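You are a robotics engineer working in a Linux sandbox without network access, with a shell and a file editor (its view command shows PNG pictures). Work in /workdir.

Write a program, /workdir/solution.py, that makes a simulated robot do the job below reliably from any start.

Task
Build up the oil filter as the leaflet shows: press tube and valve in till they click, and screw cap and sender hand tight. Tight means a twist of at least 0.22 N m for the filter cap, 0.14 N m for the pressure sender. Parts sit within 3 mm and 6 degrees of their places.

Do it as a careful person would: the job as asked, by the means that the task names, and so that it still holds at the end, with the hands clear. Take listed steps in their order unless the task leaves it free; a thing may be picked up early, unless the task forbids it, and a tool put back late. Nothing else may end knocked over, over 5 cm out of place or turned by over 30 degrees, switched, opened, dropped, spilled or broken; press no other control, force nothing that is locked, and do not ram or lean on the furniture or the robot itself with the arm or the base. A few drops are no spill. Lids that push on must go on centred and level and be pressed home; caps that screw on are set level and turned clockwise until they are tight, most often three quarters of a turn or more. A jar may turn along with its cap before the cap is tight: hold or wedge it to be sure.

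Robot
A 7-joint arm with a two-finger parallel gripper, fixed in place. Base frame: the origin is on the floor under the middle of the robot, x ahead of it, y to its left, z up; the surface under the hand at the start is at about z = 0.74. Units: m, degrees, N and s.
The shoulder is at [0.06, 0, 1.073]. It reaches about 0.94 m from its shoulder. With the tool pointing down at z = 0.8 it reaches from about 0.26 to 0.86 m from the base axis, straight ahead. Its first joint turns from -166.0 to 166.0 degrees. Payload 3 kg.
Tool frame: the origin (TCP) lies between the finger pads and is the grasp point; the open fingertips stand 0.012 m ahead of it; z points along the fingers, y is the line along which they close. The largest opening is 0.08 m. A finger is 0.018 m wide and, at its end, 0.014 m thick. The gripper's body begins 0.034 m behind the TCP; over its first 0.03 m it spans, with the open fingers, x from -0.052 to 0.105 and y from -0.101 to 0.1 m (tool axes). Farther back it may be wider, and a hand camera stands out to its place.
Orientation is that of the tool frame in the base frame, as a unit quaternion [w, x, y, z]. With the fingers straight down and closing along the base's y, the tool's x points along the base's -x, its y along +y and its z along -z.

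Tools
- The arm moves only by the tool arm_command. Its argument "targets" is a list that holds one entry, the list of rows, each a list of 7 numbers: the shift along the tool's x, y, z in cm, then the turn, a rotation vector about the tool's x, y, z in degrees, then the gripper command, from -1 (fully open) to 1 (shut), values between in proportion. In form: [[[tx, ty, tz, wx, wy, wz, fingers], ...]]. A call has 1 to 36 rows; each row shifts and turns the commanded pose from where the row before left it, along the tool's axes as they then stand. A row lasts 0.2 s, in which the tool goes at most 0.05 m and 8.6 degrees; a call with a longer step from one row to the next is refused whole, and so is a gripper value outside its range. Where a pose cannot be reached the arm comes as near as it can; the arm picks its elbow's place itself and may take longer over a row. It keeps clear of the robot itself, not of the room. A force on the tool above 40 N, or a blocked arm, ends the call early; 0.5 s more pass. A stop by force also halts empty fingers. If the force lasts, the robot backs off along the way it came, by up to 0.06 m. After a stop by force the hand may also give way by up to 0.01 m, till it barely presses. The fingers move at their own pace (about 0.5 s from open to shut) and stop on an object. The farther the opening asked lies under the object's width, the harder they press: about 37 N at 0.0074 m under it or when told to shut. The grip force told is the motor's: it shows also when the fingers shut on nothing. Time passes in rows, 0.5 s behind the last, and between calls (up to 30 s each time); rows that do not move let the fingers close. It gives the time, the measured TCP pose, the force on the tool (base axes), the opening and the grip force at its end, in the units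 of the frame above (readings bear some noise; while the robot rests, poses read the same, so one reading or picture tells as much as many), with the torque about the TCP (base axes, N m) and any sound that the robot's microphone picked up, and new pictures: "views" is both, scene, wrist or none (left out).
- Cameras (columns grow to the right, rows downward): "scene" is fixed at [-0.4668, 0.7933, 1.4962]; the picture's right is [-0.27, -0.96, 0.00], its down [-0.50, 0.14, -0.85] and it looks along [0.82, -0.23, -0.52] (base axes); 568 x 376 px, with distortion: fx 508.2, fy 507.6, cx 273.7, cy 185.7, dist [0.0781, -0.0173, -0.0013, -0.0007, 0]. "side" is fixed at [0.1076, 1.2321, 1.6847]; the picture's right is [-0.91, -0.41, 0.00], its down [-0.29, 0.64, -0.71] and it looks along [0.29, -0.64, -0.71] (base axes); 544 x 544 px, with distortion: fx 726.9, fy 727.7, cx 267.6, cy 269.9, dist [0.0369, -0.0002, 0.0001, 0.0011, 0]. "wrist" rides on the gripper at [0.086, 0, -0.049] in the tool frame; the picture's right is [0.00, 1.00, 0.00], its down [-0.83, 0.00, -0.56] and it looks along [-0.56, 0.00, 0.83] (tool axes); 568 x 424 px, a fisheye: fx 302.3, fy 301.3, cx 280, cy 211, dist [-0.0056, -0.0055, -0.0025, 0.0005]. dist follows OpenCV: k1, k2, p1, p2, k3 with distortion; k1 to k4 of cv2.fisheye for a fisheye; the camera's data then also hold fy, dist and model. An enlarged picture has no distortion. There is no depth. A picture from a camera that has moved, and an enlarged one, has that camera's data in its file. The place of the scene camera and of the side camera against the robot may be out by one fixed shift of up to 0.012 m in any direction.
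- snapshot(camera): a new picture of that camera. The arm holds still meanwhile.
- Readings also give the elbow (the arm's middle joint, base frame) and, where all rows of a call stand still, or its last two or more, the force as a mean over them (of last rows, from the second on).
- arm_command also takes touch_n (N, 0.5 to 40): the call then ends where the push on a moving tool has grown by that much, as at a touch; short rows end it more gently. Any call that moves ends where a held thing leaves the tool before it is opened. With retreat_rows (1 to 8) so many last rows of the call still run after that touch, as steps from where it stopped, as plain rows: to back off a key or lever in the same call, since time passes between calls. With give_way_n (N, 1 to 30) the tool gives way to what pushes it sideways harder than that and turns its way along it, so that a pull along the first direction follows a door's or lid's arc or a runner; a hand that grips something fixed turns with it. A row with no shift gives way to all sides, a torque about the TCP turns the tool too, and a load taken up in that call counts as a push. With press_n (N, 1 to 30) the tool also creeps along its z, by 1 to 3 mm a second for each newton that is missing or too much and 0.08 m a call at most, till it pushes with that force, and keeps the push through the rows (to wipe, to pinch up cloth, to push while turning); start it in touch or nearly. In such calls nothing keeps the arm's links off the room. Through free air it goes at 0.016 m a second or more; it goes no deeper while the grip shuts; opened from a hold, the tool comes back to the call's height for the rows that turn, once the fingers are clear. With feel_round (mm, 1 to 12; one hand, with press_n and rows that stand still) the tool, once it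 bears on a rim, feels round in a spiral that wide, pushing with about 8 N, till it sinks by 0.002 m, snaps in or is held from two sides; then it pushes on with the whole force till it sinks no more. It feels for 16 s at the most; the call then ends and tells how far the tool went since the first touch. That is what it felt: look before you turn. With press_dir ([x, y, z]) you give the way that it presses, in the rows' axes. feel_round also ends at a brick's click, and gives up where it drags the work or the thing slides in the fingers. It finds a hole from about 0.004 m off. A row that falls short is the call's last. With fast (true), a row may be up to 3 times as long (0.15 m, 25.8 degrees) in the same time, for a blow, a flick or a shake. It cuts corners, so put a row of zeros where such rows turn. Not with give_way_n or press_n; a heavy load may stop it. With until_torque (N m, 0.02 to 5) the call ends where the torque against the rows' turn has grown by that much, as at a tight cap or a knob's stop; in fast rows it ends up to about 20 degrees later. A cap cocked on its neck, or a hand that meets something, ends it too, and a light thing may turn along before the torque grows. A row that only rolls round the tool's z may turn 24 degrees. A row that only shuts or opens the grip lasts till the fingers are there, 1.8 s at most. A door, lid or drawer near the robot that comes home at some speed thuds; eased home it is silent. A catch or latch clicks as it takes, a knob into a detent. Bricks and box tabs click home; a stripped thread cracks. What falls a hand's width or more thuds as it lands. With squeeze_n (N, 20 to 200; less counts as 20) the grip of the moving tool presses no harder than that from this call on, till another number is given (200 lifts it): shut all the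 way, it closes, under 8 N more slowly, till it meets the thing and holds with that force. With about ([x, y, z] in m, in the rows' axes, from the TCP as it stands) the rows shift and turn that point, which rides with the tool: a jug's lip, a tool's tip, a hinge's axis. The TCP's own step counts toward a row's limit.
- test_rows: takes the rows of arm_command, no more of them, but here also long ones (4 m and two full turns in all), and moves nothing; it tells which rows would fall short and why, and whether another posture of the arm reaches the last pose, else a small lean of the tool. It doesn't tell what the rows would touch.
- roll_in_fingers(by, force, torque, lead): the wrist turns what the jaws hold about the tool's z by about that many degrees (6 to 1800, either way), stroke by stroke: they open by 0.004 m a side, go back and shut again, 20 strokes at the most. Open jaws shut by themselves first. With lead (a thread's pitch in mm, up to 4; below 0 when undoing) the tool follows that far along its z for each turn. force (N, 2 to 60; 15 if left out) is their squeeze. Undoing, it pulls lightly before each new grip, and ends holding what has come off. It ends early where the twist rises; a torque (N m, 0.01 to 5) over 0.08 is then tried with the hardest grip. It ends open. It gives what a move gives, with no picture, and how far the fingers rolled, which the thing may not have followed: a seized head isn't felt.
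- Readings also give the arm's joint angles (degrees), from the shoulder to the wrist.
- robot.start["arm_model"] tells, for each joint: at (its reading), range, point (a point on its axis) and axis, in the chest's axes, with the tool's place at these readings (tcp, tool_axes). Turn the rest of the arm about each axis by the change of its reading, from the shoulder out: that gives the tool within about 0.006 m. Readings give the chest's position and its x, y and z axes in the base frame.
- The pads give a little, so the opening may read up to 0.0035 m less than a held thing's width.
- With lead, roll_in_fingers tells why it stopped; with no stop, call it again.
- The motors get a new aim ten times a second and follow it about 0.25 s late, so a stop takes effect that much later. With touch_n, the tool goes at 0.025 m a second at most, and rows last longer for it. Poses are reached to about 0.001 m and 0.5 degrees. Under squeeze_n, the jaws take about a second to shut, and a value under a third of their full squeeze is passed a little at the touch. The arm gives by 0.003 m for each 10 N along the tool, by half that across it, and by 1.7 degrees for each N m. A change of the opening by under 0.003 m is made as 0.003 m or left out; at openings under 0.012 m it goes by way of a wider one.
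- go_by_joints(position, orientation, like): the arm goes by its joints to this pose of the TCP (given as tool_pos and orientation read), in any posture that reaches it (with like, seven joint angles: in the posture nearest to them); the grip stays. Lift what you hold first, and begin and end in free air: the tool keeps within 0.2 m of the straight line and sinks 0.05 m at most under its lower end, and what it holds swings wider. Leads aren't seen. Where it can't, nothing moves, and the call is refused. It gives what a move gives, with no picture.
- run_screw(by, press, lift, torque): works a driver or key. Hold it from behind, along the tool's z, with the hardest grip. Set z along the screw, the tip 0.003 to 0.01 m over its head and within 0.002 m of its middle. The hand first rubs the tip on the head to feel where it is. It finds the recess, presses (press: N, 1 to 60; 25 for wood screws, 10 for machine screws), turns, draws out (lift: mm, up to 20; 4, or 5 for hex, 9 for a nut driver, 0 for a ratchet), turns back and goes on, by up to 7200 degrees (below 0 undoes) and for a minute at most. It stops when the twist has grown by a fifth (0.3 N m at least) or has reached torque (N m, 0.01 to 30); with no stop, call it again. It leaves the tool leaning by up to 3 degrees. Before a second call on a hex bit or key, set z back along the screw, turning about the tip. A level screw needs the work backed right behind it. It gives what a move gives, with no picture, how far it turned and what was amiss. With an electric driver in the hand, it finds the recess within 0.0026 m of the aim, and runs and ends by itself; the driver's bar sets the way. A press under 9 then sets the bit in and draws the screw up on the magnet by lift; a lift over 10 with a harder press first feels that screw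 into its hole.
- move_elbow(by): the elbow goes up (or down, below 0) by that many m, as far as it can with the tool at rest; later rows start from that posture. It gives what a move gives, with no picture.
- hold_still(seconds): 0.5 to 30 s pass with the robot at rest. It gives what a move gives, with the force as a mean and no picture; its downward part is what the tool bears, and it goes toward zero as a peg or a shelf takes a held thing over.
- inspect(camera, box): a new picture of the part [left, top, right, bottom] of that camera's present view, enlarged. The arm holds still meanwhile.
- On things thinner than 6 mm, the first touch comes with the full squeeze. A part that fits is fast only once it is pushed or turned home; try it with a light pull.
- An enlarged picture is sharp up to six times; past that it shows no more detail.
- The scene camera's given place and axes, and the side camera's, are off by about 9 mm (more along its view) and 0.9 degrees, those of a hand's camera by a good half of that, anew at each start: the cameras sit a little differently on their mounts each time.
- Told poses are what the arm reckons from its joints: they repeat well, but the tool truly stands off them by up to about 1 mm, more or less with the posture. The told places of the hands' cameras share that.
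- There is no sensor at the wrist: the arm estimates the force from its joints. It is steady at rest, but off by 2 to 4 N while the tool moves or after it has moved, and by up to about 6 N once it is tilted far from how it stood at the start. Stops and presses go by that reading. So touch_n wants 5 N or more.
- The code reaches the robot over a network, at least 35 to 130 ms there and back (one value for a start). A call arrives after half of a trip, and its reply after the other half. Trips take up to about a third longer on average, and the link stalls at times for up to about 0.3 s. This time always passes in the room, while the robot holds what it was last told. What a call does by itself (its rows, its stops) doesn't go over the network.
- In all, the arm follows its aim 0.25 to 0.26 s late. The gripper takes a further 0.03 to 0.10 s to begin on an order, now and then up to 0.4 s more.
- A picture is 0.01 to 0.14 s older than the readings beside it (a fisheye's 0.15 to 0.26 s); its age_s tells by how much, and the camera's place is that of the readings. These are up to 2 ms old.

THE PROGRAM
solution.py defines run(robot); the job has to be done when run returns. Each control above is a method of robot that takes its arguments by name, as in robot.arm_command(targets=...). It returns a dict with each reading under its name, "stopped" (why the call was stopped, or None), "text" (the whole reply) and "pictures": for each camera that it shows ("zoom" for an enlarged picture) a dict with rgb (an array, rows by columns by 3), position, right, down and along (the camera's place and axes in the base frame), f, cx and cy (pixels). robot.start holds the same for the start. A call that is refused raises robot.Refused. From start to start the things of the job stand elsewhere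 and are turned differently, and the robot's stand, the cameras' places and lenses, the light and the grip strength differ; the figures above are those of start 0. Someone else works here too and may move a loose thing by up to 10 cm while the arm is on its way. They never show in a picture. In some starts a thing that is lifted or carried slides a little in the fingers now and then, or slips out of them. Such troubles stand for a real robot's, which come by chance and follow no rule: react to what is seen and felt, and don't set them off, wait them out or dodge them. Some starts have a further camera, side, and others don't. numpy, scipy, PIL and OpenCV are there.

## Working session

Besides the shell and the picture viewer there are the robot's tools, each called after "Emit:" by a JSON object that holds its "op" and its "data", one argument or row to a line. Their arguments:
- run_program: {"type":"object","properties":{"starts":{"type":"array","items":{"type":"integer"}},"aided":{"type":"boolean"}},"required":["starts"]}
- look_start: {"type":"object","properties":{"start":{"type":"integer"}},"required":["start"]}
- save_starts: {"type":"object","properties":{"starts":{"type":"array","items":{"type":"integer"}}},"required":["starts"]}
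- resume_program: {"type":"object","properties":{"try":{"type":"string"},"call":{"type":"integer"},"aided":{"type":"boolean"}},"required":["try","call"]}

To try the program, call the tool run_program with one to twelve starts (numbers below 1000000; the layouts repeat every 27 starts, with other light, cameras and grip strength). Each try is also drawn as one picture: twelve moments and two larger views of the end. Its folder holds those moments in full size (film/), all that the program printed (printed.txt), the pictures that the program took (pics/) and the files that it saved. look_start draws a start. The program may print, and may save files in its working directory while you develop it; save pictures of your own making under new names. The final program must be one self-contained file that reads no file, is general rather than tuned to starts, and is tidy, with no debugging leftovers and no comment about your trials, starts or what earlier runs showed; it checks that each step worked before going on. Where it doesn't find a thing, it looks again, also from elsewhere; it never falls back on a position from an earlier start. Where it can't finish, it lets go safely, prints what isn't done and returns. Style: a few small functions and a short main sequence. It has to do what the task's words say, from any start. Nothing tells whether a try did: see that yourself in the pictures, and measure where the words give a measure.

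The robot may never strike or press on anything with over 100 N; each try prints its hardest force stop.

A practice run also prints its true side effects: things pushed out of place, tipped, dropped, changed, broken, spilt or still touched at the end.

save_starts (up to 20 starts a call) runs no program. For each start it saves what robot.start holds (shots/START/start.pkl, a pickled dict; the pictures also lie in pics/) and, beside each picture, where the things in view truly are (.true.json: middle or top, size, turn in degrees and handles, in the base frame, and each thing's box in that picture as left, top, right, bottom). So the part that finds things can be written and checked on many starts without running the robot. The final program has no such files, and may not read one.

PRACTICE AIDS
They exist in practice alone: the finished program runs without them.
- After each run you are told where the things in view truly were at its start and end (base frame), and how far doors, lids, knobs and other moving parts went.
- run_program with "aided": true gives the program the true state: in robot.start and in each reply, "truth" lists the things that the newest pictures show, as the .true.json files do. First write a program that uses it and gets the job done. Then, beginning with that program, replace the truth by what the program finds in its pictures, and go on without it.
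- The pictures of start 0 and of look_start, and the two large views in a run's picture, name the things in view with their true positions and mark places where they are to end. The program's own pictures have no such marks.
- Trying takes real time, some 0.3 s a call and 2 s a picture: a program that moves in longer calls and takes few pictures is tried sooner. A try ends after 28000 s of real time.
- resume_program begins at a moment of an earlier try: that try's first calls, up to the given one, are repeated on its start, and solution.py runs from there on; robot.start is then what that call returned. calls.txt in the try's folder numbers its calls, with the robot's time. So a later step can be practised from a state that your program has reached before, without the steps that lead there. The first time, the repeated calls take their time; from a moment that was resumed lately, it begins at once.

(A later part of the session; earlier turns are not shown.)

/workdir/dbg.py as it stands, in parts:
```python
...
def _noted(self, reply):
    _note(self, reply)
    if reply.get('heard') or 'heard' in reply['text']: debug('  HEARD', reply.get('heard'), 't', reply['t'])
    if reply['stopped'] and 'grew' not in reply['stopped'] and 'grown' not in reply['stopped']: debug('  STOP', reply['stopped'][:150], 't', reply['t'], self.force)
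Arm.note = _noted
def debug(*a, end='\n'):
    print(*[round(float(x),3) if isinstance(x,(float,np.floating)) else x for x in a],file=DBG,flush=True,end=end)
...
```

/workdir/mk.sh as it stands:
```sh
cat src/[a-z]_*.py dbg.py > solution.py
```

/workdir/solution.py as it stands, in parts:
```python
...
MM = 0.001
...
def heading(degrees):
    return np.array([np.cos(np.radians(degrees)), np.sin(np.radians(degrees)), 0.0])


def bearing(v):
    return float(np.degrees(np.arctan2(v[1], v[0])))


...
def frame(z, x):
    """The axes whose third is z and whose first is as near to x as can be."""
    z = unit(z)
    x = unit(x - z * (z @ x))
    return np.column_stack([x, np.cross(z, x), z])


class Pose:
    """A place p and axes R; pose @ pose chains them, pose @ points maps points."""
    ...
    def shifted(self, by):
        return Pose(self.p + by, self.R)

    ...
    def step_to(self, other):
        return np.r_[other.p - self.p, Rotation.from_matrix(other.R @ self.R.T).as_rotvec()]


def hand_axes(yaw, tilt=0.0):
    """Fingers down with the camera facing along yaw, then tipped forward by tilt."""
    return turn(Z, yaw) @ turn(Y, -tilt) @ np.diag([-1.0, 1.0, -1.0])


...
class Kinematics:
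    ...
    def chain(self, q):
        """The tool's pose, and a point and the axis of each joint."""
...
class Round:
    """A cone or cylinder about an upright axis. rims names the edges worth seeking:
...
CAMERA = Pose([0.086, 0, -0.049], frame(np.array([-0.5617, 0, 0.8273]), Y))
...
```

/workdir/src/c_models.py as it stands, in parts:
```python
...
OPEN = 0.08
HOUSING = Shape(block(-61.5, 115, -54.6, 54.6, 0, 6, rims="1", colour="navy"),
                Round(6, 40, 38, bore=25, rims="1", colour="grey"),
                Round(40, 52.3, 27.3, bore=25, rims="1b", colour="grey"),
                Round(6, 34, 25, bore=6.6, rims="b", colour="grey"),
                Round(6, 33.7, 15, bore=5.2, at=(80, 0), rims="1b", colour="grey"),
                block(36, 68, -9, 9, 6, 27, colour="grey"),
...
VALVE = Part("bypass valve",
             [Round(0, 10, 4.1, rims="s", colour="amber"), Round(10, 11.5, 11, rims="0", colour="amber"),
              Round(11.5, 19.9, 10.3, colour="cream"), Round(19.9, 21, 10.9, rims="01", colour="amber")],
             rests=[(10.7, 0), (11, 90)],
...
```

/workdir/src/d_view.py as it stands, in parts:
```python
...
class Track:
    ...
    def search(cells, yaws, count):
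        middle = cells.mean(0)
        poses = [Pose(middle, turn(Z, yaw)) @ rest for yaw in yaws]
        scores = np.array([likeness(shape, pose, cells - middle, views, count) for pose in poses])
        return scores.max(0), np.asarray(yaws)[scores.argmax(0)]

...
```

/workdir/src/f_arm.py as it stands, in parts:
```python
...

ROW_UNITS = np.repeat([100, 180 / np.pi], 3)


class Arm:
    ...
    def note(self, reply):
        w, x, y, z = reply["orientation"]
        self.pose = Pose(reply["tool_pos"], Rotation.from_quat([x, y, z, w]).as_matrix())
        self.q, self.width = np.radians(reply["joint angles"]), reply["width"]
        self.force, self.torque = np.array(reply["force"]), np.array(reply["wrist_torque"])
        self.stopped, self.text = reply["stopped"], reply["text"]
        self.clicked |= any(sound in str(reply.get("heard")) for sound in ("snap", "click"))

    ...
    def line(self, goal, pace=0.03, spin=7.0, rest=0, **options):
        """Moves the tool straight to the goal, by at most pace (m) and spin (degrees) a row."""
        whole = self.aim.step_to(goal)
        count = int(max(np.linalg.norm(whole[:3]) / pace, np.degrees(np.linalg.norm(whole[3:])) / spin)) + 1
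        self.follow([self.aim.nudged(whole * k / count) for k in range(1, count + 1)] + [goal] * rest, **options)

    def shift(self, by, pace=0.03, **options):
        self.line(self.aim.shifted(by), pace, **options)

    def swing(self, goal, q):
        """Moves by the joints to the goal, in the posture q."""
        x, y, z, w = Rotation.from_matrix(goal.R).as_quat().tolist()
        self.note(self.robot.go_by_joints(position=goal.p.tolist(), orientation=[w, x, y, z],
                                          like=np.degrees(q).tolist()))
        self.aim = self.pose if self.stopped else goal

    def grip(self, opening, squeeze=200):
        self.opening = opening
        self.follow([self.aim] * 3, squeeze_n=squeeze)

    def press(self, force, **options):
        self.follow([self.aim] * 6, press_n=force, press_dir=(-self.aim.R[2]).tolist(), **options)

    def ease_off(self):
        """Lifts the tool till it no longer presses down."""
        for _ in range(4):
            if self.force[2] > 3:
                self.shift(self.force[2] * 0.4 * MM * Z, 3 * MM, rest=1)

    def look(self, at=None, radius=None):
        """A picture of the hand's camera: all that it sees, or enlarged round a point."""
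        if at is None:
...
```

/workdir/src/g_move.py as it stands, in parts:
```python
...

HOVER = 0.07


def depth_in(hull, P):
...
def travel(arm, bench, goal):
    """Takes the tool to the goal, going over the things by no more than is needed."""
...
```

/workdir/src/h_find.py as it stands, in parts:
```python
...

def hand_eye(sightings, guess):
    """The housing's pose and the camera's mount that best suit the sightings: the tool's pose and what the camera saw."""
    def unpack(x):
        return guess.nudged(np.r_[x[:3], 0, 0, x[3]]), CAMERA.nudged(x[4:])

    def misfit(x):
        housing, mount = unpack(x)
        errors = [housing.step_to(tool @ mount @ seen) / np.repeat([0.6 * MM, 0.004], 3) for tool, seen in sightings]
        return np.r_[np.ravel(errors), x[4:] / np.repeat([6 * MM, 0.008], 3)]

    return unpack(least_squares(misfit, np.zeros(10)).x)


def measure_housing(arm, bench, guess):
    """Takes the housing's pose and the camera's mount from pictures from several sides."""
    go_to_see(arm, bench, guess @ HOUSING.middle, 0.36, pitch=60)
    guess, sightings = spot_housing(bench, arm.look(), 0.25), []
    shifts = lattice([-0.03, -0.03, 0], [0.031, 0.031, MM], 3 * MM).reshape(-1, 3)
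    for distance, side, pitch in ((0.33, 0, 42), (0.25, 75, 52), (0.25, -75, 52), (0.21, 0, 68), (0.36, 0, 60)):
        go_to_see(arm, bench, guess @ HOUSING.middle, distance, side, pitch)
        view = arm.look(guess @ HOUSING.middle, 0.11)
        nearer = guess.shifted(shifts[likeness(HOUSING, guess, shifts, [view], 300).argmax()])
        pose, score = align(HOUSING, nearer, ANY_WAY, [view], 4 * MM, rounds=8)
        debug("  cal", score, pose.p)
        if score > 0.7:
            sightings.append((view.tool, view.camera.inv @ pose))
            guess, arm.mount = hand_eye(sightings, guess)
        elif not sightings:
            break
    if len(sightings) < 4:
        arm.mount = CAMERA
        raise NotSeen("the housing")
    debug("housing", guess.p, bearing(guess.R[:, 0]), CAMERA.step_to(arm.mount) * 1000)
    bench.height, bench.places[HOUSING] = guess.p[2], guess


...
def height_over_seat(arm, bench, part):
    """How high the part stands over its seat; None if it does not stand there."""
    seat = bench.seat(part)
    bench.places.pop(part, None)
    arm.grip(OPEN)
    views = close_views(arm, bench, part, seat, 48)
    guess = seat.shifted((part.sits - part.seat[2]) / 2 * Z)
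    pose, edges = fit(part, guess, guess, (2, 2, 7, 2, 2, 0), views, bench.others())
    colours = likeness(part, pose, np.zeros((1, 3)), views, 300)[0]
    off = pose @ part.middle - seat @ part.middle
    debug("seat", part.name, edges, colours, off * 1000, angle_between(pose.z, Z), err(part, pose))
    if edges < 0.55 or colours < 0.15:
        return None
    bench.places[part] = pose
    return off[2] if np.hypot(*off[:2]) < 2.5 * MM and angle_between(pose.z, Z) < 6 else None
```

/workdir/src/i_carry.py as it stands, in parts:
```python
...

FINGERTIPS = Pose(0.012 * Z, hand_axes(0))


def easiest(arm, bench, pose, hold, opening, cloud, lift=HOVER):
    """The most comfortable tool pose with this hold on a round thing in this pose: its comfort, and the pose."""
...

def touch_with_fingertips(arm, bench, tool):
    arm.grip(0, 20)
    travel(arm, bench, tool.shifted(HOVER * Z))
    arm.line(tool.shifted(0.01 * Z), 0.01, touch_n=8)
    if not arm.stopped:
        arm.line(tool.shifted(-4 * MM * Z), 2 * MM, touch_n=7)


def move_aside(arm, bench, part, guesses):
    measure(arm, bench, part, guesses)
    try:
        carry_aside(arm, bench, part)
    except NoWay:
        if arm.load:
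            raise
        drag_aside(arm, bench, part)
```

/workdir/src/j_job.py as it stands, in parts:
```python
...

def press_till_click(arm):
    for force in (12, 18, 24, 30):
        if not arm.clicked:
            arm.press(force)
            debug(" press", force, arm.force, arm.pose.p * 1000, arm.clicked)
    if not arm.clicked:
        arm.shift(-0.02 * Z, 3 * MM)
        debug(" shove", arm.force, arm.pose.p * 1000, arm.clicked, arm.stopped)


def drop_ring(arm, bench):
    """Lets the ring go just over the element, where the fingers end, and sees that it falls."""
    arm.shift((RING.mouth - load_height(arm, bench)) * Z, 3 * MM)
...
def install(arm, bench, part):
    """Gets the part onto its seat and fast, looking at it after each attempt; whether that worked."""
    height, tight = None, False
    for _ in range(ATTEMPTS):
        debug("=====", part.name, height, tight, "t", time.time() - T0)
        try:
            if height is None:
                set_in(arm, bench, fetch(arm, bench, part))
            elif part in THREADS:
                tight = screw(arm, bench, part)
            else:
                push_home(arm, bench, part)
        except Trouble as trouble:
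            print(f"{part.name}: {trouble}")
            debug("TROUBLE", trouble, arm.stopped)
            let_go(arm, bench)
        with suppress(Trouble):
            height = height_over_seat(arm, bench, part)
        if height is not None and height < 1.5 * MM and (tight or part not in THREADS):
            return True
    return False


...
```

View /workdir/v/a.png

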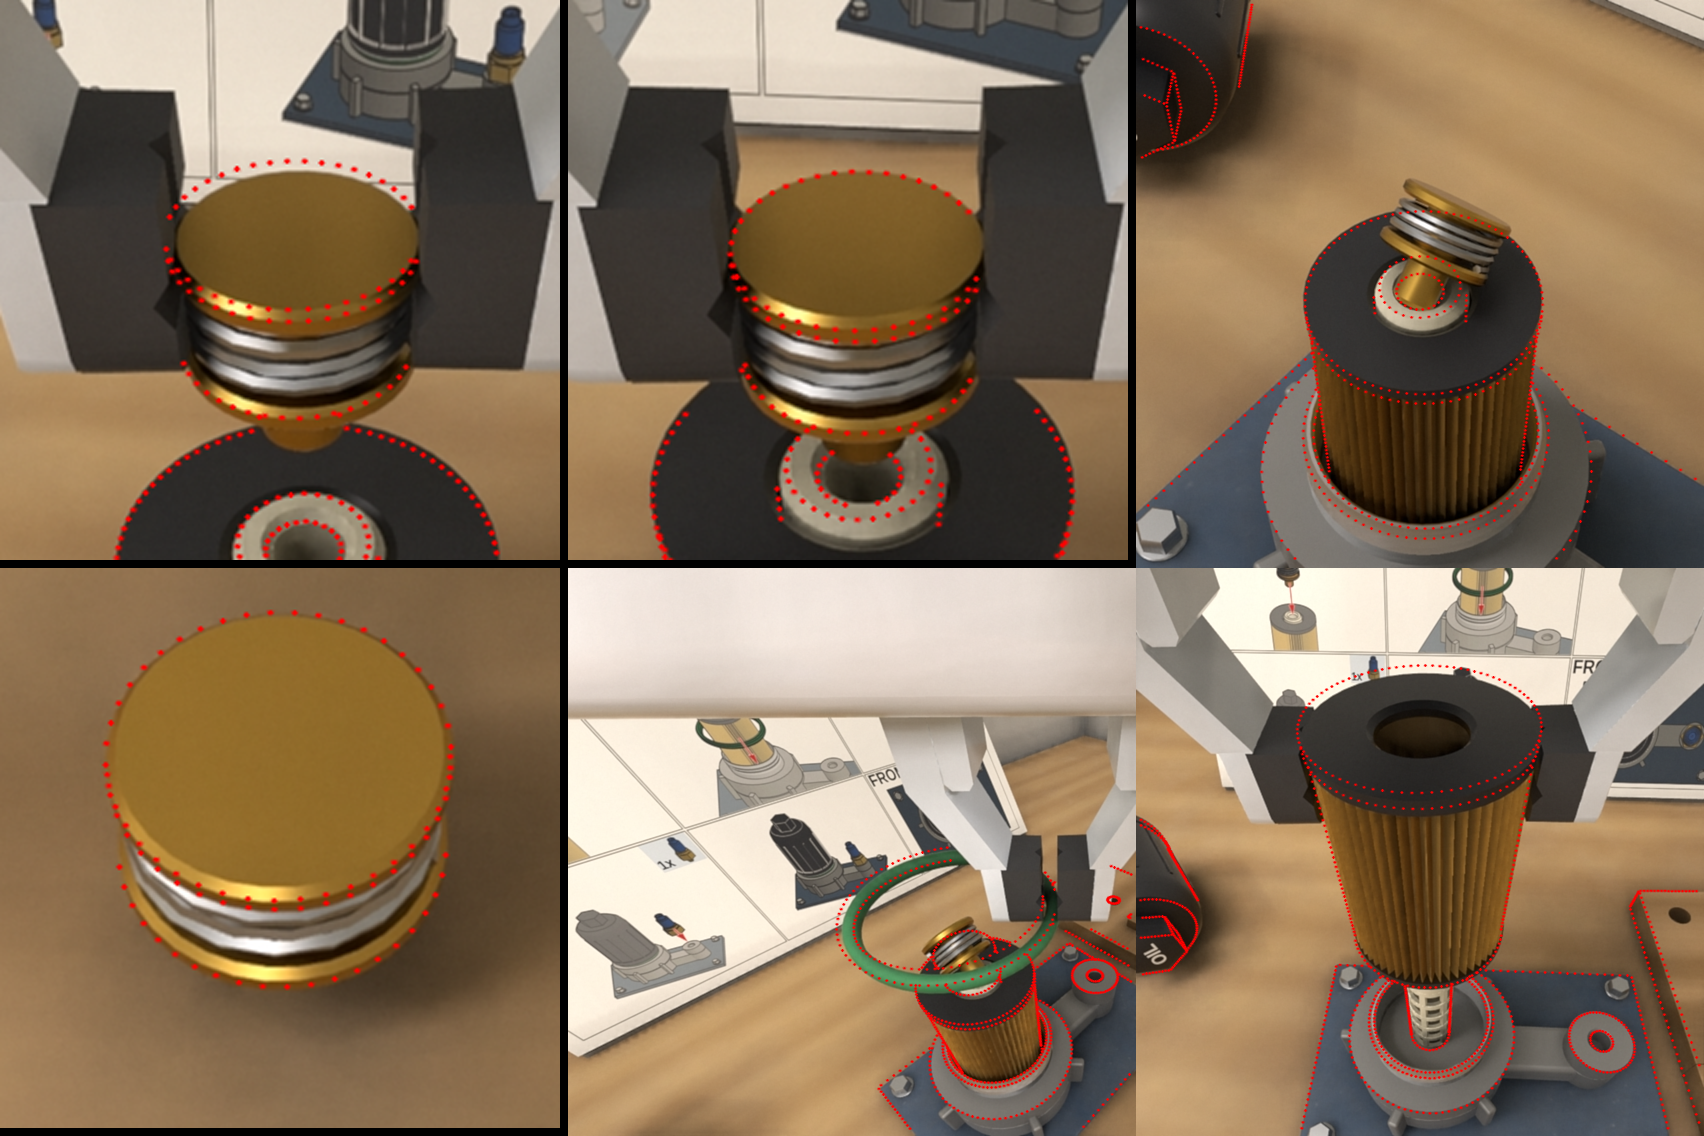

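```bash
cd /workdir && python - <<'E'
p='src/c_models.py'; s=open(p).read()
s=s.replace('''             [Round(0, 10, 4.1, rims="s", colour="amber"), Round(10, 11.5, 11, rims="0", colour="amber"),
              Round(11.5, 19.9, 10.3, colour="cream"), Round(19.9, 21, 10.9, rims="01", colour="amber")],''',
'''             [Round(0, 10, 4.1, rims="0s", colour="amber"), Round(10, 11.5, 11, rims="0", colour="amber"),
              Round(11.5, 19.5, 10.3, colour="cream"), Round(19.5, 20.5, 11, rims="0", colour="amber"),
              Round(20.5, 21, 11, 10.5, rims="1", colour="amber")],''')
open(p,'w').write(s)

p='src/f_arm.py'; s=open(p).read()
s=s.replace('''        """Moves by the joints to the goal, in the posture q."""
        x, y, z, w = Rotation.from_matrix(goal.R).as_quat().tolist()
        self.note(self.robot.go_by_joints(position=goal.p.tolist(), orientation=[w, x, y, z],
                                          like=np.degrees(q).tolist()))
        self.aim = self.pose if self.stopped else goal
''','''        """Moves by the joints to the goal, in the posture q."""
        stages = np.linspace(self.q, q, int(np.abs((q - self.q) / SWING).max()) + 2)[1:]
        for pose, stage in zip([self.kin.chain(stage)[0] for stage in stages[:-1]] + [goal], stages):
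            x, y, z, w = Rotation.from_matrix(pose.R).as_quat().tolist()
            self.note(self.robot.go_by_joints(position=pose.p.tolist(), orientation=[w, x, y, z],
                                              like=np.degrees(stage).tolist()))
            self.aim = self.pose if self.stopped else pose
            if self.stopped:
                break
''').replace('''ROW_UNITS = np.repeat([100, 180 / np.pi], 3)
''','''ROW_UNITS = np.repeat([100, 180 / np.pi], 3)
SWING = np.radians([60, 40, 60, 50, 60, 50, 180])
''').replace('''3 * MM, rest=1)

    def look''','''3 * MM, rest=1)
        self.aim = self.pose

    def look''')
open(p,'w').write(s)

p='src/g_move.py'; s=open(p).read()
s+='''

def touch_with_fingertips(arm, bench, tool):
    """Brings the shut fingers down till they bear on something, with the tool in about this pose."""
    arm.grip(0, 20)
    travel(arm, bench, tool.shifted(HOVER * Z))
    arm.line(tool.shifted(0.01 * Z), 0.01, touch_n=8)
    if not arm.stopped:
        arm.line(tool.shifted(-0.01 * Z), 2 * MM, touch_n=7)
'''
s=s.replace("HOVER = 0.07\n","HOVER = 0.07\nFINGERTIPS = Pose(0.012 * Z, hand_axes(0))\n")
open(p,'w').write(s)
p='src/i_carry.py'; s=open(p).read()
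s=s.replace("FINGERTIPS = Pose(0.012 * Z, hand_axes(0))\n\n\n","")
a=s.index('def touch_with_fingertips'); b=s.index('def move_aside')
s=s[:a]+s[b:]
open(p,'w').write(s)

p='src/h_find.py'; s=open(p).read()
s=s.replace('''def hand_eye(sightings, guess):
    """The housing's pose and the camera's mount that best suit the sightings: the tool's pose and what the camera saw."""''',
'''def hand_eye(sightings, guess, doubt):
    """The housing's pose and the camera's mount that best suit the sightings, each the tool's pose and what the
    camera saw. doubt is how far the height of the guess may be off."""''')
s=s.replace("return np.r_[np.ravel(errors), x[4:] /","return np.r_[np.ravel(errors), x[2] / doubt, x[4:] /")
s=s.replace("guess, arm.mount = hand_eye(sightings, guess)","guess, arm.mount = hand_eye(sightings, guess, 0.1)")
s=s.replace('''    debug("housing", guess.p, bearing(guess.R[:, 0]), CAMERA.step_to(arm.mount) * 1000)
''','''    debug("housing", guess.p * 1000, bearing(guess.R[:, 0]), CAMERA.step_to(arm.mount) * 1000)
    guess, arm.mount = hand_eye(sightings, feel_height(arm, bench, guess), 0.1 * MM)
    debug("housing", guess.p * 1000, bearing(guess.R[:, 0]), CAMERA.step_to(arm.mount) * 1000)
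''')
s=s.replace('''def measure_housing(arm''','''def feel_height(arm, bench, housing):
    """The housing's pose at the height where a touch on its neck finds it."""
    neck = HOUSING.pieces[2]
    rim = housing.p + neck.z1 * Z - neck.bore * heading(bearing(housing.p))
    tool = Pose(rim, frame(Z, rim)) @ FINGERTIPS
    touch_with_fingertips(arm, bench, tool)
    debug("touch", arm.pose.p[2] * 1000, arm.force)
    arm.press(7)
    debug("touch", arm.pose.p[2] * 1000, arm.force)
    rise = arm.pose.p[2] - tool.p[2]
    arm.shift(HOVER * Z)
    arm.grip(OPEN)
    return housing.shifted(rise * Z)


def measure_housing(arm''')
s=s.replace("if edges < 0.55 or colours < 0.15:","if edges < 0.65 or colours < 0.15:")
open(p,'w').write(s)

p='src/j_job.py'; s=open(p).read()
s=s.replace('''def press_till_click(arm):
    for force in (12, 18, 24, 30):
        if not arm.clicked:
            arm.press(force)
            debug(" press", force, arm.force, arm.pose.p * 1000, arm.clicked)
    if not arm.clicked:
        arm.shift(-0.02 * Z, 3 * MM)
        debug(" shove", arm.force, arm.pose.p * 1000, arm.clicked, arm.stopped)
''','''def press_till_click(arm):
    """Presses down harder and harder, but no further once the hand skids aside."""
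    start = arm.pose.p
    for force in (12, 18, 24, 30, None):
        if arm.clicked or np.linalg.norm((arm.pose.p - start)[:2]) > 2.5 * MM:
            break
        if force:
            arm.press(force)
        else:
            arm.shift(-0.02 * Z, 3 * MM)
        debug(" press", force, arm.force, arm.pose.p * 1000, arm.clicked)
''')
s=s.replace("    except Trouble as trouble:\n            print(f","    except (Trouble, arm.robot.Refused) as trouble:\n            print(f")
open(p,'w').write(s)
p='dbg.py'; s=open(p).read()
s=s.replace("and 'grew' not in reply['stopped'] and 'grown' not in reply['stopped']","and 'as much as was asked' not in reply['stopped']").replace("[:150]","[:110]")
open(p,'w').write(s)
E
sh mk.sh; python -c "import solution"; grep -n "Refused" solution.py
```

```text
1462:        except (Trouble, arm.robot.Refused) as trouble:
1521:    def __init__(self, robot): self.r = robot; self.start = robot.start; self.Refused = robot.Refused
```

Emit:
{"op": "run_program", "data": {
  "starts": [0,1,2,3,4,5,6,7,8,9,10,11],
  "aided": true
}}

```text
start 0: the program ran to its end; ended at 738 s after 353 calls; force stops 0; side effects: none; picture: runs/037_start0/film.png
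truly, at the start (base frame, m): filter element middle [0.585, 0.54, 0.771], turned 90.0 degrees; sealing ring middle [0.565, 0.363, 0.766], turned -43.0 degrees; centre tube middle [0.615, 0.452, 0.783], turned -43.0 degrees; bypass valve middle [0.365, 0.392, 0.751], turned -59.0 degrees; filter cap middle [0.366, 0.674, 0.773], turned -95.0 degrees; pressure sender middle [0.635, 0.239, 0.751], turned -2.0 degrees; slim relay middle [0.159, 0.716, 0.763], turned -45.0 degrees; cube relay middle [0.122, 0.753, 0.763], turned -45.0 degrees; cube relay middle [0.199, 0.756, 0.763], turned -45.0 degrees
truly, at the end (base frame, m): filter element middle [0.442, 0.492, 0.807], turned 95.0 degrees; sealing ring middle [0.442, 0.492, 0.782], turned 25.0 degrees; centre tube middle [0.442, 0.491, 0.803], turned -31.0 degrees; bypass valve middle [0.442, 0.491, 0.842], turned -58.0 degrees; filter cap middle [0.442, 0.491, 0.831], turned 105.0 degrees; pressure sender middle [0.499, 0.435, 0.79], turned 171.0 degrees; parts board middle [0.592, 0.392, 0.752], turned -43.0 degrees; leaflet middle [0.685, 0.706, 0.873], turned -45.0 degrees; slim relay middle [0.159, 0.716, 0.763], turned -45.0 degrees; cube relay middle [0.199, 0.756, 0.763], turned -45.0 degrees; fuse puller middle [0.238, 0.795, 0.765], turned -45.0 degrees
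the filter is built up

start 1: the program ran to its end; ended at 1109 s after 541 calls; force stops 0; side effects: none; picture: runs/037_start1/film.png
truly, at the start (base frame, m): filter element middle [0.357, 0.433, 0.771], turned 43.0 degrees; sealing ring middle [0.597, 0.272, 0.766], turned -67.0 degrees; centre tube middle [0.679, 0.333, 0.783], turned -67.0 degrees; bypass valve middle [0.518, 0.553, 0.751], turned -130.0 degrees; filter cap middle [0.597, 0.496, 0.773], turned -173.0 degrees; pressure sender middle [0.783, 0.242, 0.751], turned 40.0 degrees; slim relay middle [0.194, 0.681, 0.763], turned -45.0 degrees; cube relay middle [0.158, 0.718, 0.763], turned -45.0 degrees
truly, at the end (base frame, m): filter element middle [0.477, 0.457, 0.807], turned 36.0 degrees; sealing ring middle [0.477, 0.457, 0.782], turned -84.0 degrees; centre tube middle [0.477, 0.456, 0.803], turned -50.0 degrees; bypass valve middle [0.477, 0.456, 0.842], turned -111.0 degrees; filter cap middle [0.477, 0.456, 0.831], turned -32.0 degrees; pressure sender middle [0.401, 0.26, 0.751], turned 70.0 degrees; parts board middle [0.634, 0.288, 0.752], turned -67.0 degrees; leaflet middle [0.712, 0.65, 0.873], turned -45.0 degrees; slim relay middle [0.194, 0.681, 0.763], turned -45.0 degrees; cube relay middle [0.234, 0.721, 0.763], turned -45.0 degrees; fuse puller middle [0.274, 0.76, 0.765], turned -45.0 degrees
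bypass valve: the fingers did not close on it
pressure sender: it did not go in
pressure sender: the hand cannot get at it
pressure sender: the hand cannot get at it
pressure sender: the hand cannot get at it
pressure sender: the hand cannot get at it
pressure sender: the hand cannot get at it
pressure sender: the hand cannot get at it
pressure sender: the hand cannot get at it
not done: pressure sender

start 2: the program ran to its end; ended at 482 s after 240 calls; force stops 0; side effects: none; picture: runs/037_start2/film.png
truly, at the start (base frame, m): filter element middle [0.42, 0.742, 0.771], turned 125.0 degrees; sealing ring middle [0.598, 0.41, 0.766], turned -46.0 degrees; centre tube middle [0.652, 0.496, 0.783], turned -46.0 degrees; bypass valve middle [0.351, 0.555, 0.751], turned 166.0 degrees; filter cap middle [0.589, 0.569, 0.773], turned 85.0 degrees; pressure sender middle [0.581, 0.319, 0.751], turned 62.0 degrees; parts board middle [0.627, 0.438, 0.752], turned -46.0 degrees
truly, at the end (base frame, m): filter element middle [0.442, 0.562, 0.807], turned 116.0 degrees; sealing ring middle [0.442, 0.562, 0.789], turned 51.0 degrees; centre tube middle [0.442, 0.562, 0.803], turned -30.0 degrees; bypass valve middle [0.442, 0.562, 0.842], turned 157.0 degrees; filter cap middle [0.589, 0.569, 0.773], turned 85.0 degrees; pressure sender middle [0.486, 0.287, 0.751], turned 66.0 degrees; parts board middle [0.627, 0.438, 0.752], turned -46.0 degrees; slim relay middle [0.159, 0.787, 0.763], turned -45.0 degrees; cube relay middle [0.199, 0.827, 0.763], turned -45.0 degrees; leaflet middle [0.686, 0.758, 0.873], turned -46.0 degrees; fuse puller middle [0.238, 0.866, 0.765], turned -45.0 degrees; relay carrier middle [0.18, 0.845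, 0.748], turned -45.0 degrees; cube relay middle [0.122, 0.824, 0.763], turned -45.0 degrees; slim relay middle [0.162, 0.863, 0.763], turned -45.0 degrees; cube relay middle [0.202, 0.903, 0.763], turned -45.0 degrees
bypass valve: it is no longer where it was
sealing ring: the hand cannot get at it
sealing ring: the hand cannot get at it
sealing ring: the hand cannot get at it
sealing ring: the hand cannot get at it
sealing ring: the hand cannot get at it
sealing ring: the hand cannot get at it
sealing ring: the hand cannot get at it
not done: sealing ring, filter cap, pressure sender

start 3: the program ran to its end; ended at 923 s after 429 calls; force stops 0; side effects: none; picture: runs/037_start3/film.png
truly, at the start (base frame, m): filter element middle [0.374, 0.585, 0.771], turned -68.0 degrees; sealing ring middle [0.668, 0.335, 0.766], turned -45.0 degrees; centre tube middle [0.721, 0.422, 0.783], turned -45.0 degrees; bypass valve middle [0.784, 0.304, 0.751], turned -174.0 degrees; filter cap middle [0.53, 0.615, 0.773], turned -127.0 degrees; pressure sender middle [0.46, 0.366, 0.751], turned -8.0 degrees; slim relay middle [0.23, 0.716, 0.763], turned -45.0 degrees; cube relay middle [0.193, 0.753, 0.763], turned -45.0 degrees
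truly, at the end (base frame, m): filter element middle [0.513, 0.492, 0.807], turned -82.0 degrees; sealing ring middle [0.513, 0.492, 0.782], turned 47.0 degrees; centre tube middle [0.513, 0.491, 0.803], turned -34.0 degrees; bypass valve middle [0.513, 0.491, 0.842], turned -150.0 degrees; filter cap middle [0.513, 0.491, 0.831], turned -66.0 degrees; pressure sender middle [0.569, 0.435, 0.79], turned 170.0 degrees; parts board middle [0.696, 0.363, 0.752], turned -45.0 degrees; leaflet middle [0.662, 0.75, 0.873], turned -44.0 degrees; slim relay middle [0.23, 0.716, 0.763], turned -45.0 degrees; cube relay middle [0.269, 0.756, 0.763], turned -45.0 degrees; fuse puller middle [0.309, 0.795, 0.765], turned -45.0 degrees
the filter is built up

start 4: the program ran to its end; ended at 1015 s after 475 calls; force stops 0; side effects: none; picture: runs/037_start4/film.png
truly, at the start (base frame, m): filter element middle [0.762, 0.066, 0.771], turned 148.0 degrees; sealing ring middle [0.53, -0.281, 0.766], turned -83.0 degrees; centre tube middle [0.625, -0.245, 0.783], turned -83.0 degrees; bypass valve middle [0.697, 0.047, 0.751], turned 6.0 degrees; filter cap middle [0.683, 0.171, 0.773], turned -99.0 degrees; pressure sender middle [0.63, 0.084, 0.751], turned -99.0 degrees; parts board middle [0.569, -0.276, 0.752], turned -83.0 degrees
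truly, at the end (base frame, m): filter element middle [0.611, -0.015, 0.807], turned 142.0 degrees; sealing ring middle [0.609, -0.015, 0.782], turned -33.0 degrees; centre tube middle [0.61, -0.015, 0.803], turned -62.0 degrees; bypass valve middle [0.61, -0.015, 0.842], turned 21.0 degrees; filter cap middle [0.61, -0.015, 0.831], turned -17.0 degrees; pressure sender middle [0.61, -0.095, 0.79], turned -133.0 degrees; parts board middle [0.569, -0.276, 0.752], turned -83.0 degrees; leaflet middle [0.923, 0.02, 0.873], turned -92.0 degrees; slim relay middle [0.569, 0.344, 0.763], turned -90.0 degrees; cube relay middle [0.625, 0.344, 0.763], turned -90.0 degrees; fuse puller middle [0.681, 0.344, 0.765], turned -90.0 degrees
filter cap: it slipped out of the fingers
pressure sender: it slipped out of the fingers
the filter is built up

start 5: the program ran to its end; ended at 1075 s after 460 calls; force stops 1, the hardest at 40 N; side effects: none; picture: runs/037_start5/film.png
truly, at the start (base frame, m): filter element middle [0.404, 0.445, 0.771], turned -66.0 degrees; sealing ring middle [0.629, 0.26, 0.766], turned -46.0 degrees; centre tube middle [0.683, 0.346, 0.783], turned -46.0 degrees; bypass valve middle [0.626, 0.548, 0.751], turned 170.0 degrees; filter cap middle [0.455, 0.579, 0.773], turned -171.0 degrees; pressure sender middle [0.584, 0.526, 0.751], turned -173.0 degrees; slim relay middle [0.265, 0.681, 0.763], turned -45.0 degrees; cube relay middle [0.228, 0.718, 0.763], turned -45.0 degrees; cube relay middle [0.304, 0.721, 0.763], turned -45.0 degrees
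truly, at the end (base frame, m): filter element middle [0.548, 0.457, 0.807], turned -74.0 degrees; sealing ring middle [0.548, 0.457, 0.782], turned 65.0 degrees; centre tube middle [0.548, 0.456, 0.803], turned -34.0 degrees; bypass valve middle [0.548, 0.456, 0.842], turned 166.0 degrees; filter cap middle [0.548, 0.456, 0.831], turned 151.0 degrees; pressure sender middle [0.68, 0.463, 0.751], turned -173.0 degrees; parts board middle [0.658, 0.288, 0.752], turned -46.0 degrees; leaflet middle [0.792, 0.582, 0.873], turned -43.0 degrees; slim relay middle [0.265, 0.681, 0.763], turned -45.0 degrees; cube relay middle [0.304, 0.721, 0.763], turned -45.0 degrees; fuse puller middle [0.344, 0.76, 0.765], turned -45.0 degrees
pressure sender: the hand cannot get at it
pressure sender: the hand cannot get at it
pressure sender: the hand cannot get at it
pressure sender: the hand cannot get at it
pressure sender: the hand cannot get at it
pressure sender: the hand cannot get at it
pressure sender: the hand cannot get at it
pressure sender: the hand cannot get at it
not done: pressure sender

start 6: the program ran to its end; ended at 993 s after 388 calls; force stops 0; side effects: none; picture: runs/037_start6/film.png
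truly, at the start (base frame, m): filter element middle [0.28, 0.53, 0.771], turned 56.0 degrees; sealing ring middle [0.569, 0.373, 0.766], turned -41.0 degrees; centre tube middle [0.616, 0.463, 0.783], turned -41.0 degrees; bypass valve middle [0.461, 0.581, 0.757], turned 163.0 degrees; filter cap middle [0.383, 0.75, 0.773], turned -109.0 degrees; pressure sender middle [0.429, 0.534, 0.757], turned -145.0 degrees
truly, at the end (base frame, m): filter element middle [0.406, 0.598, 0.807], turned 49.0 degrees; sealing ring middle [0.569, 0.373, 0.766], turned -41.0 degrees; centre tube middle [0.406, 0.598, 0.803], turned -23.0 degrees; bypass valve middle [0.505, 0.59, 0.75], turned 159.0 degrees; filter cap middle [0.383, 0.75, 0.773], turned -109.0 degrees; pressure sender middle [0.167, 0.56, 0.751], turned 152.0 degrees; parts board middle [0.595, 0.403, 0.752], turned -41.0 degrees; leaflet middle [0.664, 0.752, 0.873], turned -36.0 degrees; slim relay middle [0.123, 0.822, 0.763], turned -45.0 degrees; cube relay middle [0.163, 0.862, 0.763], turned -45.0 degrees; fuse puller middle [0.203, 0.902, 0.765], turned -45.0 degrees; relay carrier middle [0.145, 0.88, 0.748], turned -45.0 degrees; cube relay middle [0.087, 0.859, 0.763], turned -45.0 degrees; slim relay middle [0.126, 0.899, 0.763], turned -45.0 degrees
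centre tube: the bypass valve was not found
centre tube: the bypass valve was not found
bypass valve: the bypass valve was not found
bypass valve: the bypass valve was not found
bypass valve: the bypass valve was not found
bypass valve: the bypass valve was not found
bypass valve: the bypass valve was not found
bypass valve: the bypass valve was not found
bypass valve: the bypass valve was not found
bypass valve: the bypass valve was not found
not done: bypass valve, sealing ring, filter cap, pressure sender

start 7: the program ran to its end; ended at 1152 s after 558 calls; force stops 1, the hardest at 40 N; side effects: none; picture: runs/037_start7/film.png
truly, at the start (base frame, m): filter element middle [0.403, 0.433, 0.771], turned 127.0 degrees; sealing ring middle [0.681, 0.3, 0.766], turned -52.0 degrees; centre tube middle [0.745, 0.38, 0.783], turned -52.0 degrees; bypass valve middle [0.501, 0.322, 0.751], turned 5.0 degrees; filter cap middle [0.587, 0.597, 0.773], turned -117.0 degrees; pressure sender middle [0.669, 0.555, 0.751], turned -74.0 degrees; parts board middle [0.713, 0.325, 0.752], turned -52.0 degrees
truly, at the end (base frame, m): filter element middle [0.513, 0.492, 0.807], turned 119.0 degrees; sealing ring middle [0.513, 0.492, 0.782], turned 38.0 degrees; centre tube middle [0.512, 0.492, 0.803], turned -35.0 degrees; bypass valve middle [0.512, 0.492, 0.842], turned 14.0 degrees; filter cap middle [0.512, 0.492, 0.831], turned 110.0 degrees; pressure sender middle [0.613, 0.481, 0.754], turned -22.0 degrees; parts board middle [0.725, 0.345, 0.752], turned -53.0 degrees; leaflet middle [0.755, 0.706, 0.873], turned -45.0 degrees; slim relay middle [0.23, 0.716, 0.763], turned -45.0 degrees; cube relay middle [0.269, 0.756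, 0.763], turned -45.0 degrees; fuse puller middle [0.309, 0.796, 0.765], turned -45.0 degrees
filter element: it is no longer where it was
sealing ring: the fingers did not close on it
pressure sender: the hand cannot get at it
pressure sender: the hand cannot get at it
pressure sender: the hand cannot get at it
pressure sender: the hand cannot get at it
pressure sender: the hand cannot get at it
pressure sender: the hand cannot get at it
pressure sender: the hand cannot get at it
not done: pressure sender

start 8: the program ran to its end; ended at 1031 s after 450 calls; force stops 1, the hardest at 40 N; side effects: none; picture: runs/037_start8/film.png
truly, at the start (base frame, m): filter element middle [0.346, 0.788, 0.771], turned 114.0 degrees; sealing ring middle [0.576, 0.373, 0.766], turned -60.0 degrees; centre tube middle [0.65, 0.443, 0.783], turned -60.0 degrees; bypass valve middle [0.48, 0.503, 0.757], turned -168.0 degrees; filter cap middle [0.333, 0.658, 0.773], turned -75.0 degrees; pressure sender middle [0.496, 0.619, 0.751], turned 27.0 degrees; slim relay middle [0.124, 0.752, 0.763], turned -45.0 degrees; cube relay middle [0.087, 0.788, 0.763], turned -45.0 degrees; cube relay middle [0.163, 0.791, 0.763], turned -45.0 degrees; slim relay middle [0.127, 0.828, 0.763], turned -45.0 degrees; relay carrier middle [0.145, 0.81, 0.748], turned -45.0 degrees; fuse puller middle [0.203, 0.831, 0.765], turned -45.0 degrees
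truly, at the end (base frame, m): filter element middle [0.407, 0.527, 0.807], turned 140.0 degrees; sealing ring middle [0.406, 0.526, 0.782], turned 49.0 degrees; centre tube middle [0.407, 0.527, 0.803], turned -43.0 degrees; bypass valve middle [0.407, 0.527, 0.842], turned -141.0 degrees; filter cap middle [0.407, 0.527, 0.831], turned -101.0 degrees; pressure sender middle [0.51, 0.584, 0.751], turned 28.0 degrees; parts board middle [0.611, 0.393, 0.752], turned -60.0 degrees; leaflet middle [0.62, 0.727, 0.873], turned -43.0 degrees; cube relay middle [0.163, 0.791, 0.763], turned -45.0 degrees; fuse puller middle [0.203, 0.831, 0.765], turned -45.0 degrees
pressure sender: the hand cannot get at it
pressure sender: the hand cannot get at it
pressure sender: the hand cannot get at it
pressure sender: the hand cannot get at it
pressure sender: the hand cannot get at it
pressure sender: the hand cannot get at it
pressure sender: the hand cannot get at it
pressure sender: the hand cannot get at it
not done: pressure sender

start 9: the program ran to its end; ended at 1029 s after 482 calls; force stops 0; side effects: none; picture: runs/037_start9/film.png
truly, at the start (base frame, m): filter element middle [0.385, 0.614, 0.771], turned -112.0 degrees; sealing ring middle [0.601, 0.274, 0.766], turned -40.0 degrees; centre tube middle [0.646, 0.365, 0.783], turned -40.0 degrees; bypass valve middle [0.489, 0.588, 0.751], turned 74.0 degrees; filter cap middle [0.628, 0.493, 0.773], turned -53.0 degrees; pressure sender middle [0.438, 0.27, 0.751], turned 25.0 degrees; parts board middle [0.627, 0.305, 0.752], turned -40.0 degrees
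truly, at the end (base frame, m): filter element middle [0.442, 0.492, 0.807], turned -119.0 degrees; sealing ring middle [0.442, 0.491, 0.782], turned 79.0 degrees; centre tube middle [0.442, 0.492, 0.803], turned -21.0 degrees; bypass valve middle [0.442, 0.492, 0.842], turned 103.0 degrees; filter cap middle [0.442, 0.492, 0.831], turned 93.0 degrees; pressure sender middle [0.498, 0.435, 0.79], turned -164.0 degrees; parts board middle [0.627, 0.305, 0.752], turned -40.0 degrees; leaflet middle [0.698, 0.675, 0.873], turned -46.0 degrees; slim relay middle [0.159, 0.716, 0.763], turned -45.0 degrees; cube relay middle [0.198, 0.756, 0.763], turned -45.0 degrees; fuse puller middle [0.238, 0.796, 0.765], turned -45.0 degrees
filter element: it slipped out of the fingers
filter element: the pressure sender was not found
pressure sender: it did not go in
the filter is built up

start 10: the program ran to its end; ended at 1119 s after 527 calls; force stops 0; side effects: none; picture: runs/037_start10/film.png
truly, at the start (base frame, m): filter element middle [0.353, 0.745, 0.771], turned 125.0 degrees; sealing ring middle [0.687, 0.33, 0.766], turned -13.0 degrees; centre tube middle [0.686, 0.432, 0.783], turned -13.0 degrees; bypass valve middle [0.485, 0.424, 0.751], turned -41.0 degrees; filter cap middle [0.457, 0.713, 0.773], turned 80.0 degrees; pressure sender middle [0.618, 0.47, 0.751], turned -59.0 degrees
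truly, at the end (base frame, m): filter element middle [0.512, 0.562, 0.807], turned 108.0 degrees; sealing ring middle [0.512, 0.563, 0.782], turned -8.0 degrees; centre tube middle [0.512, 0.562, 0.803], turned 3.0 degrees; bypass valve middle [0.512, 0.562, 0.842], turned -34.0 degrees; filter cap middle [0.512, 0.562, 0.831], turned -65.0 degrees; pressure sender middle [0.569, 0.506, 0.79], turned -111.0 degrees; parts board middle [0.696, 0.369, 0.752], turned -13.0 degrees; leaflet middle [0.755, 0.777, 0.873], turned -45.0 degrees; slim relay middle [0.229, 0.787, 0.763], turned -45.0 degrees; cube relay middle [0.269, 0.827, 0.763], turned -45.0 degrees; fuse puller middle [0.309, 0.866, 0.765], turned -45.0 degrees
centre tube: the arm was stopped on its way: the held thing left the tool; the commanded pose is now the measured one
centre tube: the arm was stopped on its way: the held thing left the tool; the commanded pose is now the measured one
filter cap: it is no longer where it was
the filter is built up

start 11: the program ran to its end; ended at 827 s after 382 calls; force stops 1, the hardest at 42 N; side effects: none; picture: runs/037_start11/film.png
truly, at the start (base frame, m): filter element middle [0.487, 0.343, 0.771], turned -24.0 degrees; sealing ring middle [0.668, 0.335, 0.766], turned -45.0 degrees; centre tube middle [0.721, 0.422, 0.783], turned -45.0 degrees; bypass valve middle [0.573, 0.331, 0.751], turned 4.0 degrees; filter cap middle [0.446, 0.615, 0.773], turned 43.0 degrees; pressure sender middle [0.794, 0.311, 0.751], turned -166.0 degrees; slim relay middle [0.23, 0.716, 0.763], turned -45.0 degrees; cube relay middle [0.269, 0.756, 0.763], turned -45.0 degrees; cube relay middle [0.193, 0.753, 0.763], turned -45.0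 degrees; fuse puller middle [0.309, 0.795, 0.765], turned -45.0 degrees
truly, at the end (base frame, m): filter element middle [0.512, 0.492, 0.807], turned -16.0 degrees; sealing ring middle [0.513, 0.492, 0.782], turned 50.0 degrees; centre tube middle [0.513, 0.491, 0.803], turned -34.0 degrees; bypass valve middle [0.513, 0.491, 0.842], turned 17.0 degrees; filter cap middle [0.513, 0.491, 0.831], turned -70.0 degrees; pressure sender middle [0.569, 0.435, 0.79], turned 168.0 degrees; parts board middle [0.696, 0.363, 0.752], turned -45.0 degrees; leaflet middle [0.705, 0.678, 0.873], turned -34.0 degrees; slim relay middle [0.23, 0.716, 0.763], turned -45.0 degrees; cube relay middle [0.269, 0.756, 0.763], turned -45.0 degrees; fuse puller middle [0.309, 0.795, 0.765], turned -45.0 degrees
the filter is built up
```

```bash
cd /workdir; for s in 0 1 2 3 4 5 6 7 8 9 10 11; do grep -h -E "^housing|touch|^time" runs/037_start$s/debug.txt | sed -E 's/ +/ /g; s/\[ ?[0-9.]+ [0-9.-]+ ([0-9.]+) ?\] [-0-9.]+ \[[^ ]* *[^ ]+ [^ ]+ /\1 [/' | awk '{printf "%s | ", substr($0,1,24)} END {print ""}'; done
cat > errs.py <<'E'
import re,sys,glob,numpy as np,collections
R=collections.defaultdict(list)
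for f in sorted(glob.glob(f'runs/{sys.argv[1]}_start*/debug.txt')):
    part=None
    for l in open(f):
        m=re.match(r'.*===== (\w+ \w+)',l)
        if m: part=m[1]
        m=re.search(r'\](measure|hover|load|seat) (.*)ERR \[([^\]]*)\] tilt ([\d.]+)/(\d+)',l)
        if m:
            p=part
            if m[1] in('measure','seat'): p=' '.join(m[2].split()[:2])
            if m[1]=='measure': cur=p
            if m[1]=='hover': p=cur
            e=np.array(m[3].split(),float); sc=float(re.findall(r'\d\.\d+',m[2])[1 if m[1]=='measure' else 0])
            R[m[1],p].append([*e,float(m[4])-float(m[5]),sc])
np.set_printoptions(precision=2,suppress=True,linewidth=200)
for k in sorted(R):
    A=np.array(R[k]); ok=np.abs(A[:,:3]).max(1)<6; B=A[ok]
    if len(B): print(k,len(A),'bad',(~ok).sum(),A[~ok,4],'xy med/max %.1f/%.1f'%(np.median(np.hypot(B[:,0],B[:,1])),np.hypot(B[:,0],B[:,1]).max()),'z %.1f±%.1f'%(B[:,2].mean(),B[:,2].std()),'tilt max %.1f'%np.abs(B[:,3]).max(),'score min/med %.2f/%.2f'%(B[:,4].min(),np.median(B[:,4])))
E
python errs.py 037
```

```text
housing 739.03 [-7.22 1. | touch 806.2 [ 1.9 -1.8 1 | touch 806.2 [ 0.6 -3.7 7 | housing 741.89 [-7.2 0.8 | time 1797.731 | 
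housing 739.19 [0.24 -4. | touch 806.0 [ 0.4 -0.4 1 | touch 806.0 [-1.3 -2.2 7 | housing 741.69 [-2.18 -4 | time 2607.825 | 
housing 739.51 [-8.01 -5 | touch 806.2 [-0.8 -1.4 0 | touch 806.2 [-2.8 -4.4 7 | housing 741.89 [-8. -5.7 | time 1311.107 | 
housing 739.32 [-1.58 -8 | touch 806.3 [-0.1 1. 0.4 | touch 806.3 [-2.3 -1.2 7 | housing 741.99 [-1.58 -8 | time 2263.164 | 
housing 739.68 [-0.39 -1 | touch 806.4 [-1.4 -0.6 1 | touch 806.4 [-3.2 -0.6 6 | housing 742.09 [-2.72 -1 | time 2485.561 | 
housing 742.36 [-2.92 -7 | touch 806.7 [-0.5 -0.4 3 | touch 806.7 [-0.5 -0.4 6 | housing 742.4 [-2.96 -7. | time 2546.378 | 
housing 741.69 [11.09 -5 | touch 806.1 [-0.6 0.5 3. | touch 806.1 [-1.3 -0.9 6 | housing 741.8 [10.98 -5. | time 2435.419 | 
housing 738.22 [-2.19 -6 | touch 806.2 [ 0.3 -0.8 2 | touch 806.2 [-0.4 -1.5 5 | housing 741.89 [-2.17 -6 | time 2768.915 | 
housing 742.97 [2.66 -9. | touch 806.5 [-0.4 -1.2 0 | touch 806.4 [-1.9 -3.6 6 | housing 742.1 [3.49 -9.2 | time 2528.12 | 
housing 738.77 [1.26 -0. | touch 806.3 [-1.1 -1.7 1 | touch 806.3 [-2.4 -3.6 7 | housing 741.99 [-1.85 -0 | time 2417.032 | 
housing 738.36 [-3.47 -0 | touch 806.5 [-0.1 0.1 1. | touch 806.5 [-2.1 -2.2 6 | housing 742.19 [-3.45 -0 | time 2588.475 | 
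housing 739.76 [0.7 3.68 | touch 806.1 [-0.4 0.7 1. | touch 806.1 [-2.1 -1. 7. | housing 741.79 [-1.26 3. | time 2054.622 | 
('hover', 'bypass valve') 12 bad 0 [] xy med/max 1.0/2.5 z 1.8±0.8 tilt max 1.2 score min/med 0.94/0.96
('hover', 'centre tube') 12 bad 0 [] xy med/max 1.1/2.1 z 1.6±0.8 tilt max 0.5 score min/med 0.87/0.95
('hover', 'filter cap') 15 bad 0 [] xy med/max 0.9/2.4 z 2.2±0.6 tilt max 0.7 score min/med 0.51/0.82
('hover', 'filter element') 14 bad 1 [0.16] xy med/max 1.3/1.9 z 1.7±0.8 tilt max 0.6 score min/med 0.72/0.97
('hover', 'pressure sender') 28 bad 1 [0.] xy med/max 1.2/3.8 z 2.2±0.9 tilt max 0.6 score min/med 0.86/0.98
('hover', 'sealing ring') 12 bad 0 [] xy med/max 1.2/2.1 z 2.5±1.0 tilt max 1.3 score min/med 0.79/0.95
('load', 'bypass valve') 22 bad 0 [] xy med/max 0.8/2.5 z 0.8±0.5 tilt max 2.8 score min/med 0.83/0.94
('load', 'centre tube') 24 bad 0 [] xy med/max 0.5/1.6 z 0.9±0.4 tilt max 1.0 score min/med 0.85/0.91
('load', 'filter cap') 20 bad 0 [] xy med/max 1.1/2.1 z 1.1±0.7 tilt max 3.9 score min/med 0.69/0.87
('load', 'filter element') 24 bad 0 [] xy med/max 0.8/1.4 z 1.0±0.4 tilt max 0.8 score min/med 0.90/0.94
('load', 'pressure sender') 18 bad 2 [0.77 0.76] xy med/max 1.5/4.5 z 1.3±1.2 tilt max 37.5 score min/med 0.63/0.90
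('load', 'sealing ring') 22 bad 0 [] xy med/max 0.6/1.6 z 0.9±0.5 tilt max 1.6 score min/med 0.69/0.85
('measure', 'bypass valve') 17 bad 1 [0.69] xy med/max 0.8/5.8 z 1.6±0.9 tilt max 49.6 score min/med 0.51/0.94
('measure', 'centre tube') 12 bad 0 [] xy med/max 0.8/2.2 z 1.6±0.8 tilt max 0.5 score min/med 0.77/0.90
('measure', 'filter cap') 15 bad 0 [] xy med/max 0.6/1.2 z 2.2±0.6 tilt max 0.7 score min/med 0.71/0.85
('measure', 'filter element') 14 bad 0 [] xy med/max 0.7/2.1 z 1.7±0.7 tilt max 0.6 score min/med 0.89/0.95
('measure', 'pressure sender') 70 bad 3 [0.29 0.23 0.28] xy med/max 0.8/3.7 z 2.0±1.1 tilt max 12.6 score min/med 0.63/0.93
('measure', 'sealing ring') 12 bad 0 [] xy med/max 0.7/1.9 z 2.5±1.0 tilt max 1.3 score min/med 0.78/0.89
('seat', 'bypass valve') 21 bad 10 [0.35 0.35 0.44 0.44 0.47 0.47 0.48 0.42 0.43 0.41] xy med/max 0.6/1.4 z 1.5±0.5 tilt max 2.4 score min/med 0.72/0.87
('seat', 'centre tube') 16 bad 4 [0.1  0.11 0.15 0.16] xy med/max 0.6/1.6 z 1.5±0.5 tilt max 0.5 score min/med 0.80/0.89
('seat', 'filter cap') 22 bad 2 [0.24 0.22] xy med/max 0.5/1.4 z 1.3±0.7 tilt max 0.5 score min/med 0.82/0.85
('seat', 'filter element') 15 bad 3 [0.2  0.25 0.25] xy med/max 0.7/1.6 z 1.0±0.4 tilt max 1.1 score min/med 0.73/0.86
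('seat', 'pressure sender') 46 bad 34 [0.23 0.2  0.24 0.22 0.26 0.23 0.2  0.22 0.21 0.23 0.24 0.22 0.2  0.23 0.22 0.22 0.24 0.23 0.23 0.23 0.2  0.2  0.24 0.27 0.24 0.19 0.21 0.21 0.21 0.22 0.23 0.22 0.23 0.23] xy med/max 0.6/1.0 z 1.0±0.5 tilt max 1.1 score min/med 0.80/0.93
('seat', 'sealing ring') 19 bad 1 [0.39] xy med/max 1.2/2.8 z 1.6±0.7 tilt max 8.6 score min/med 0.66/0.88
```

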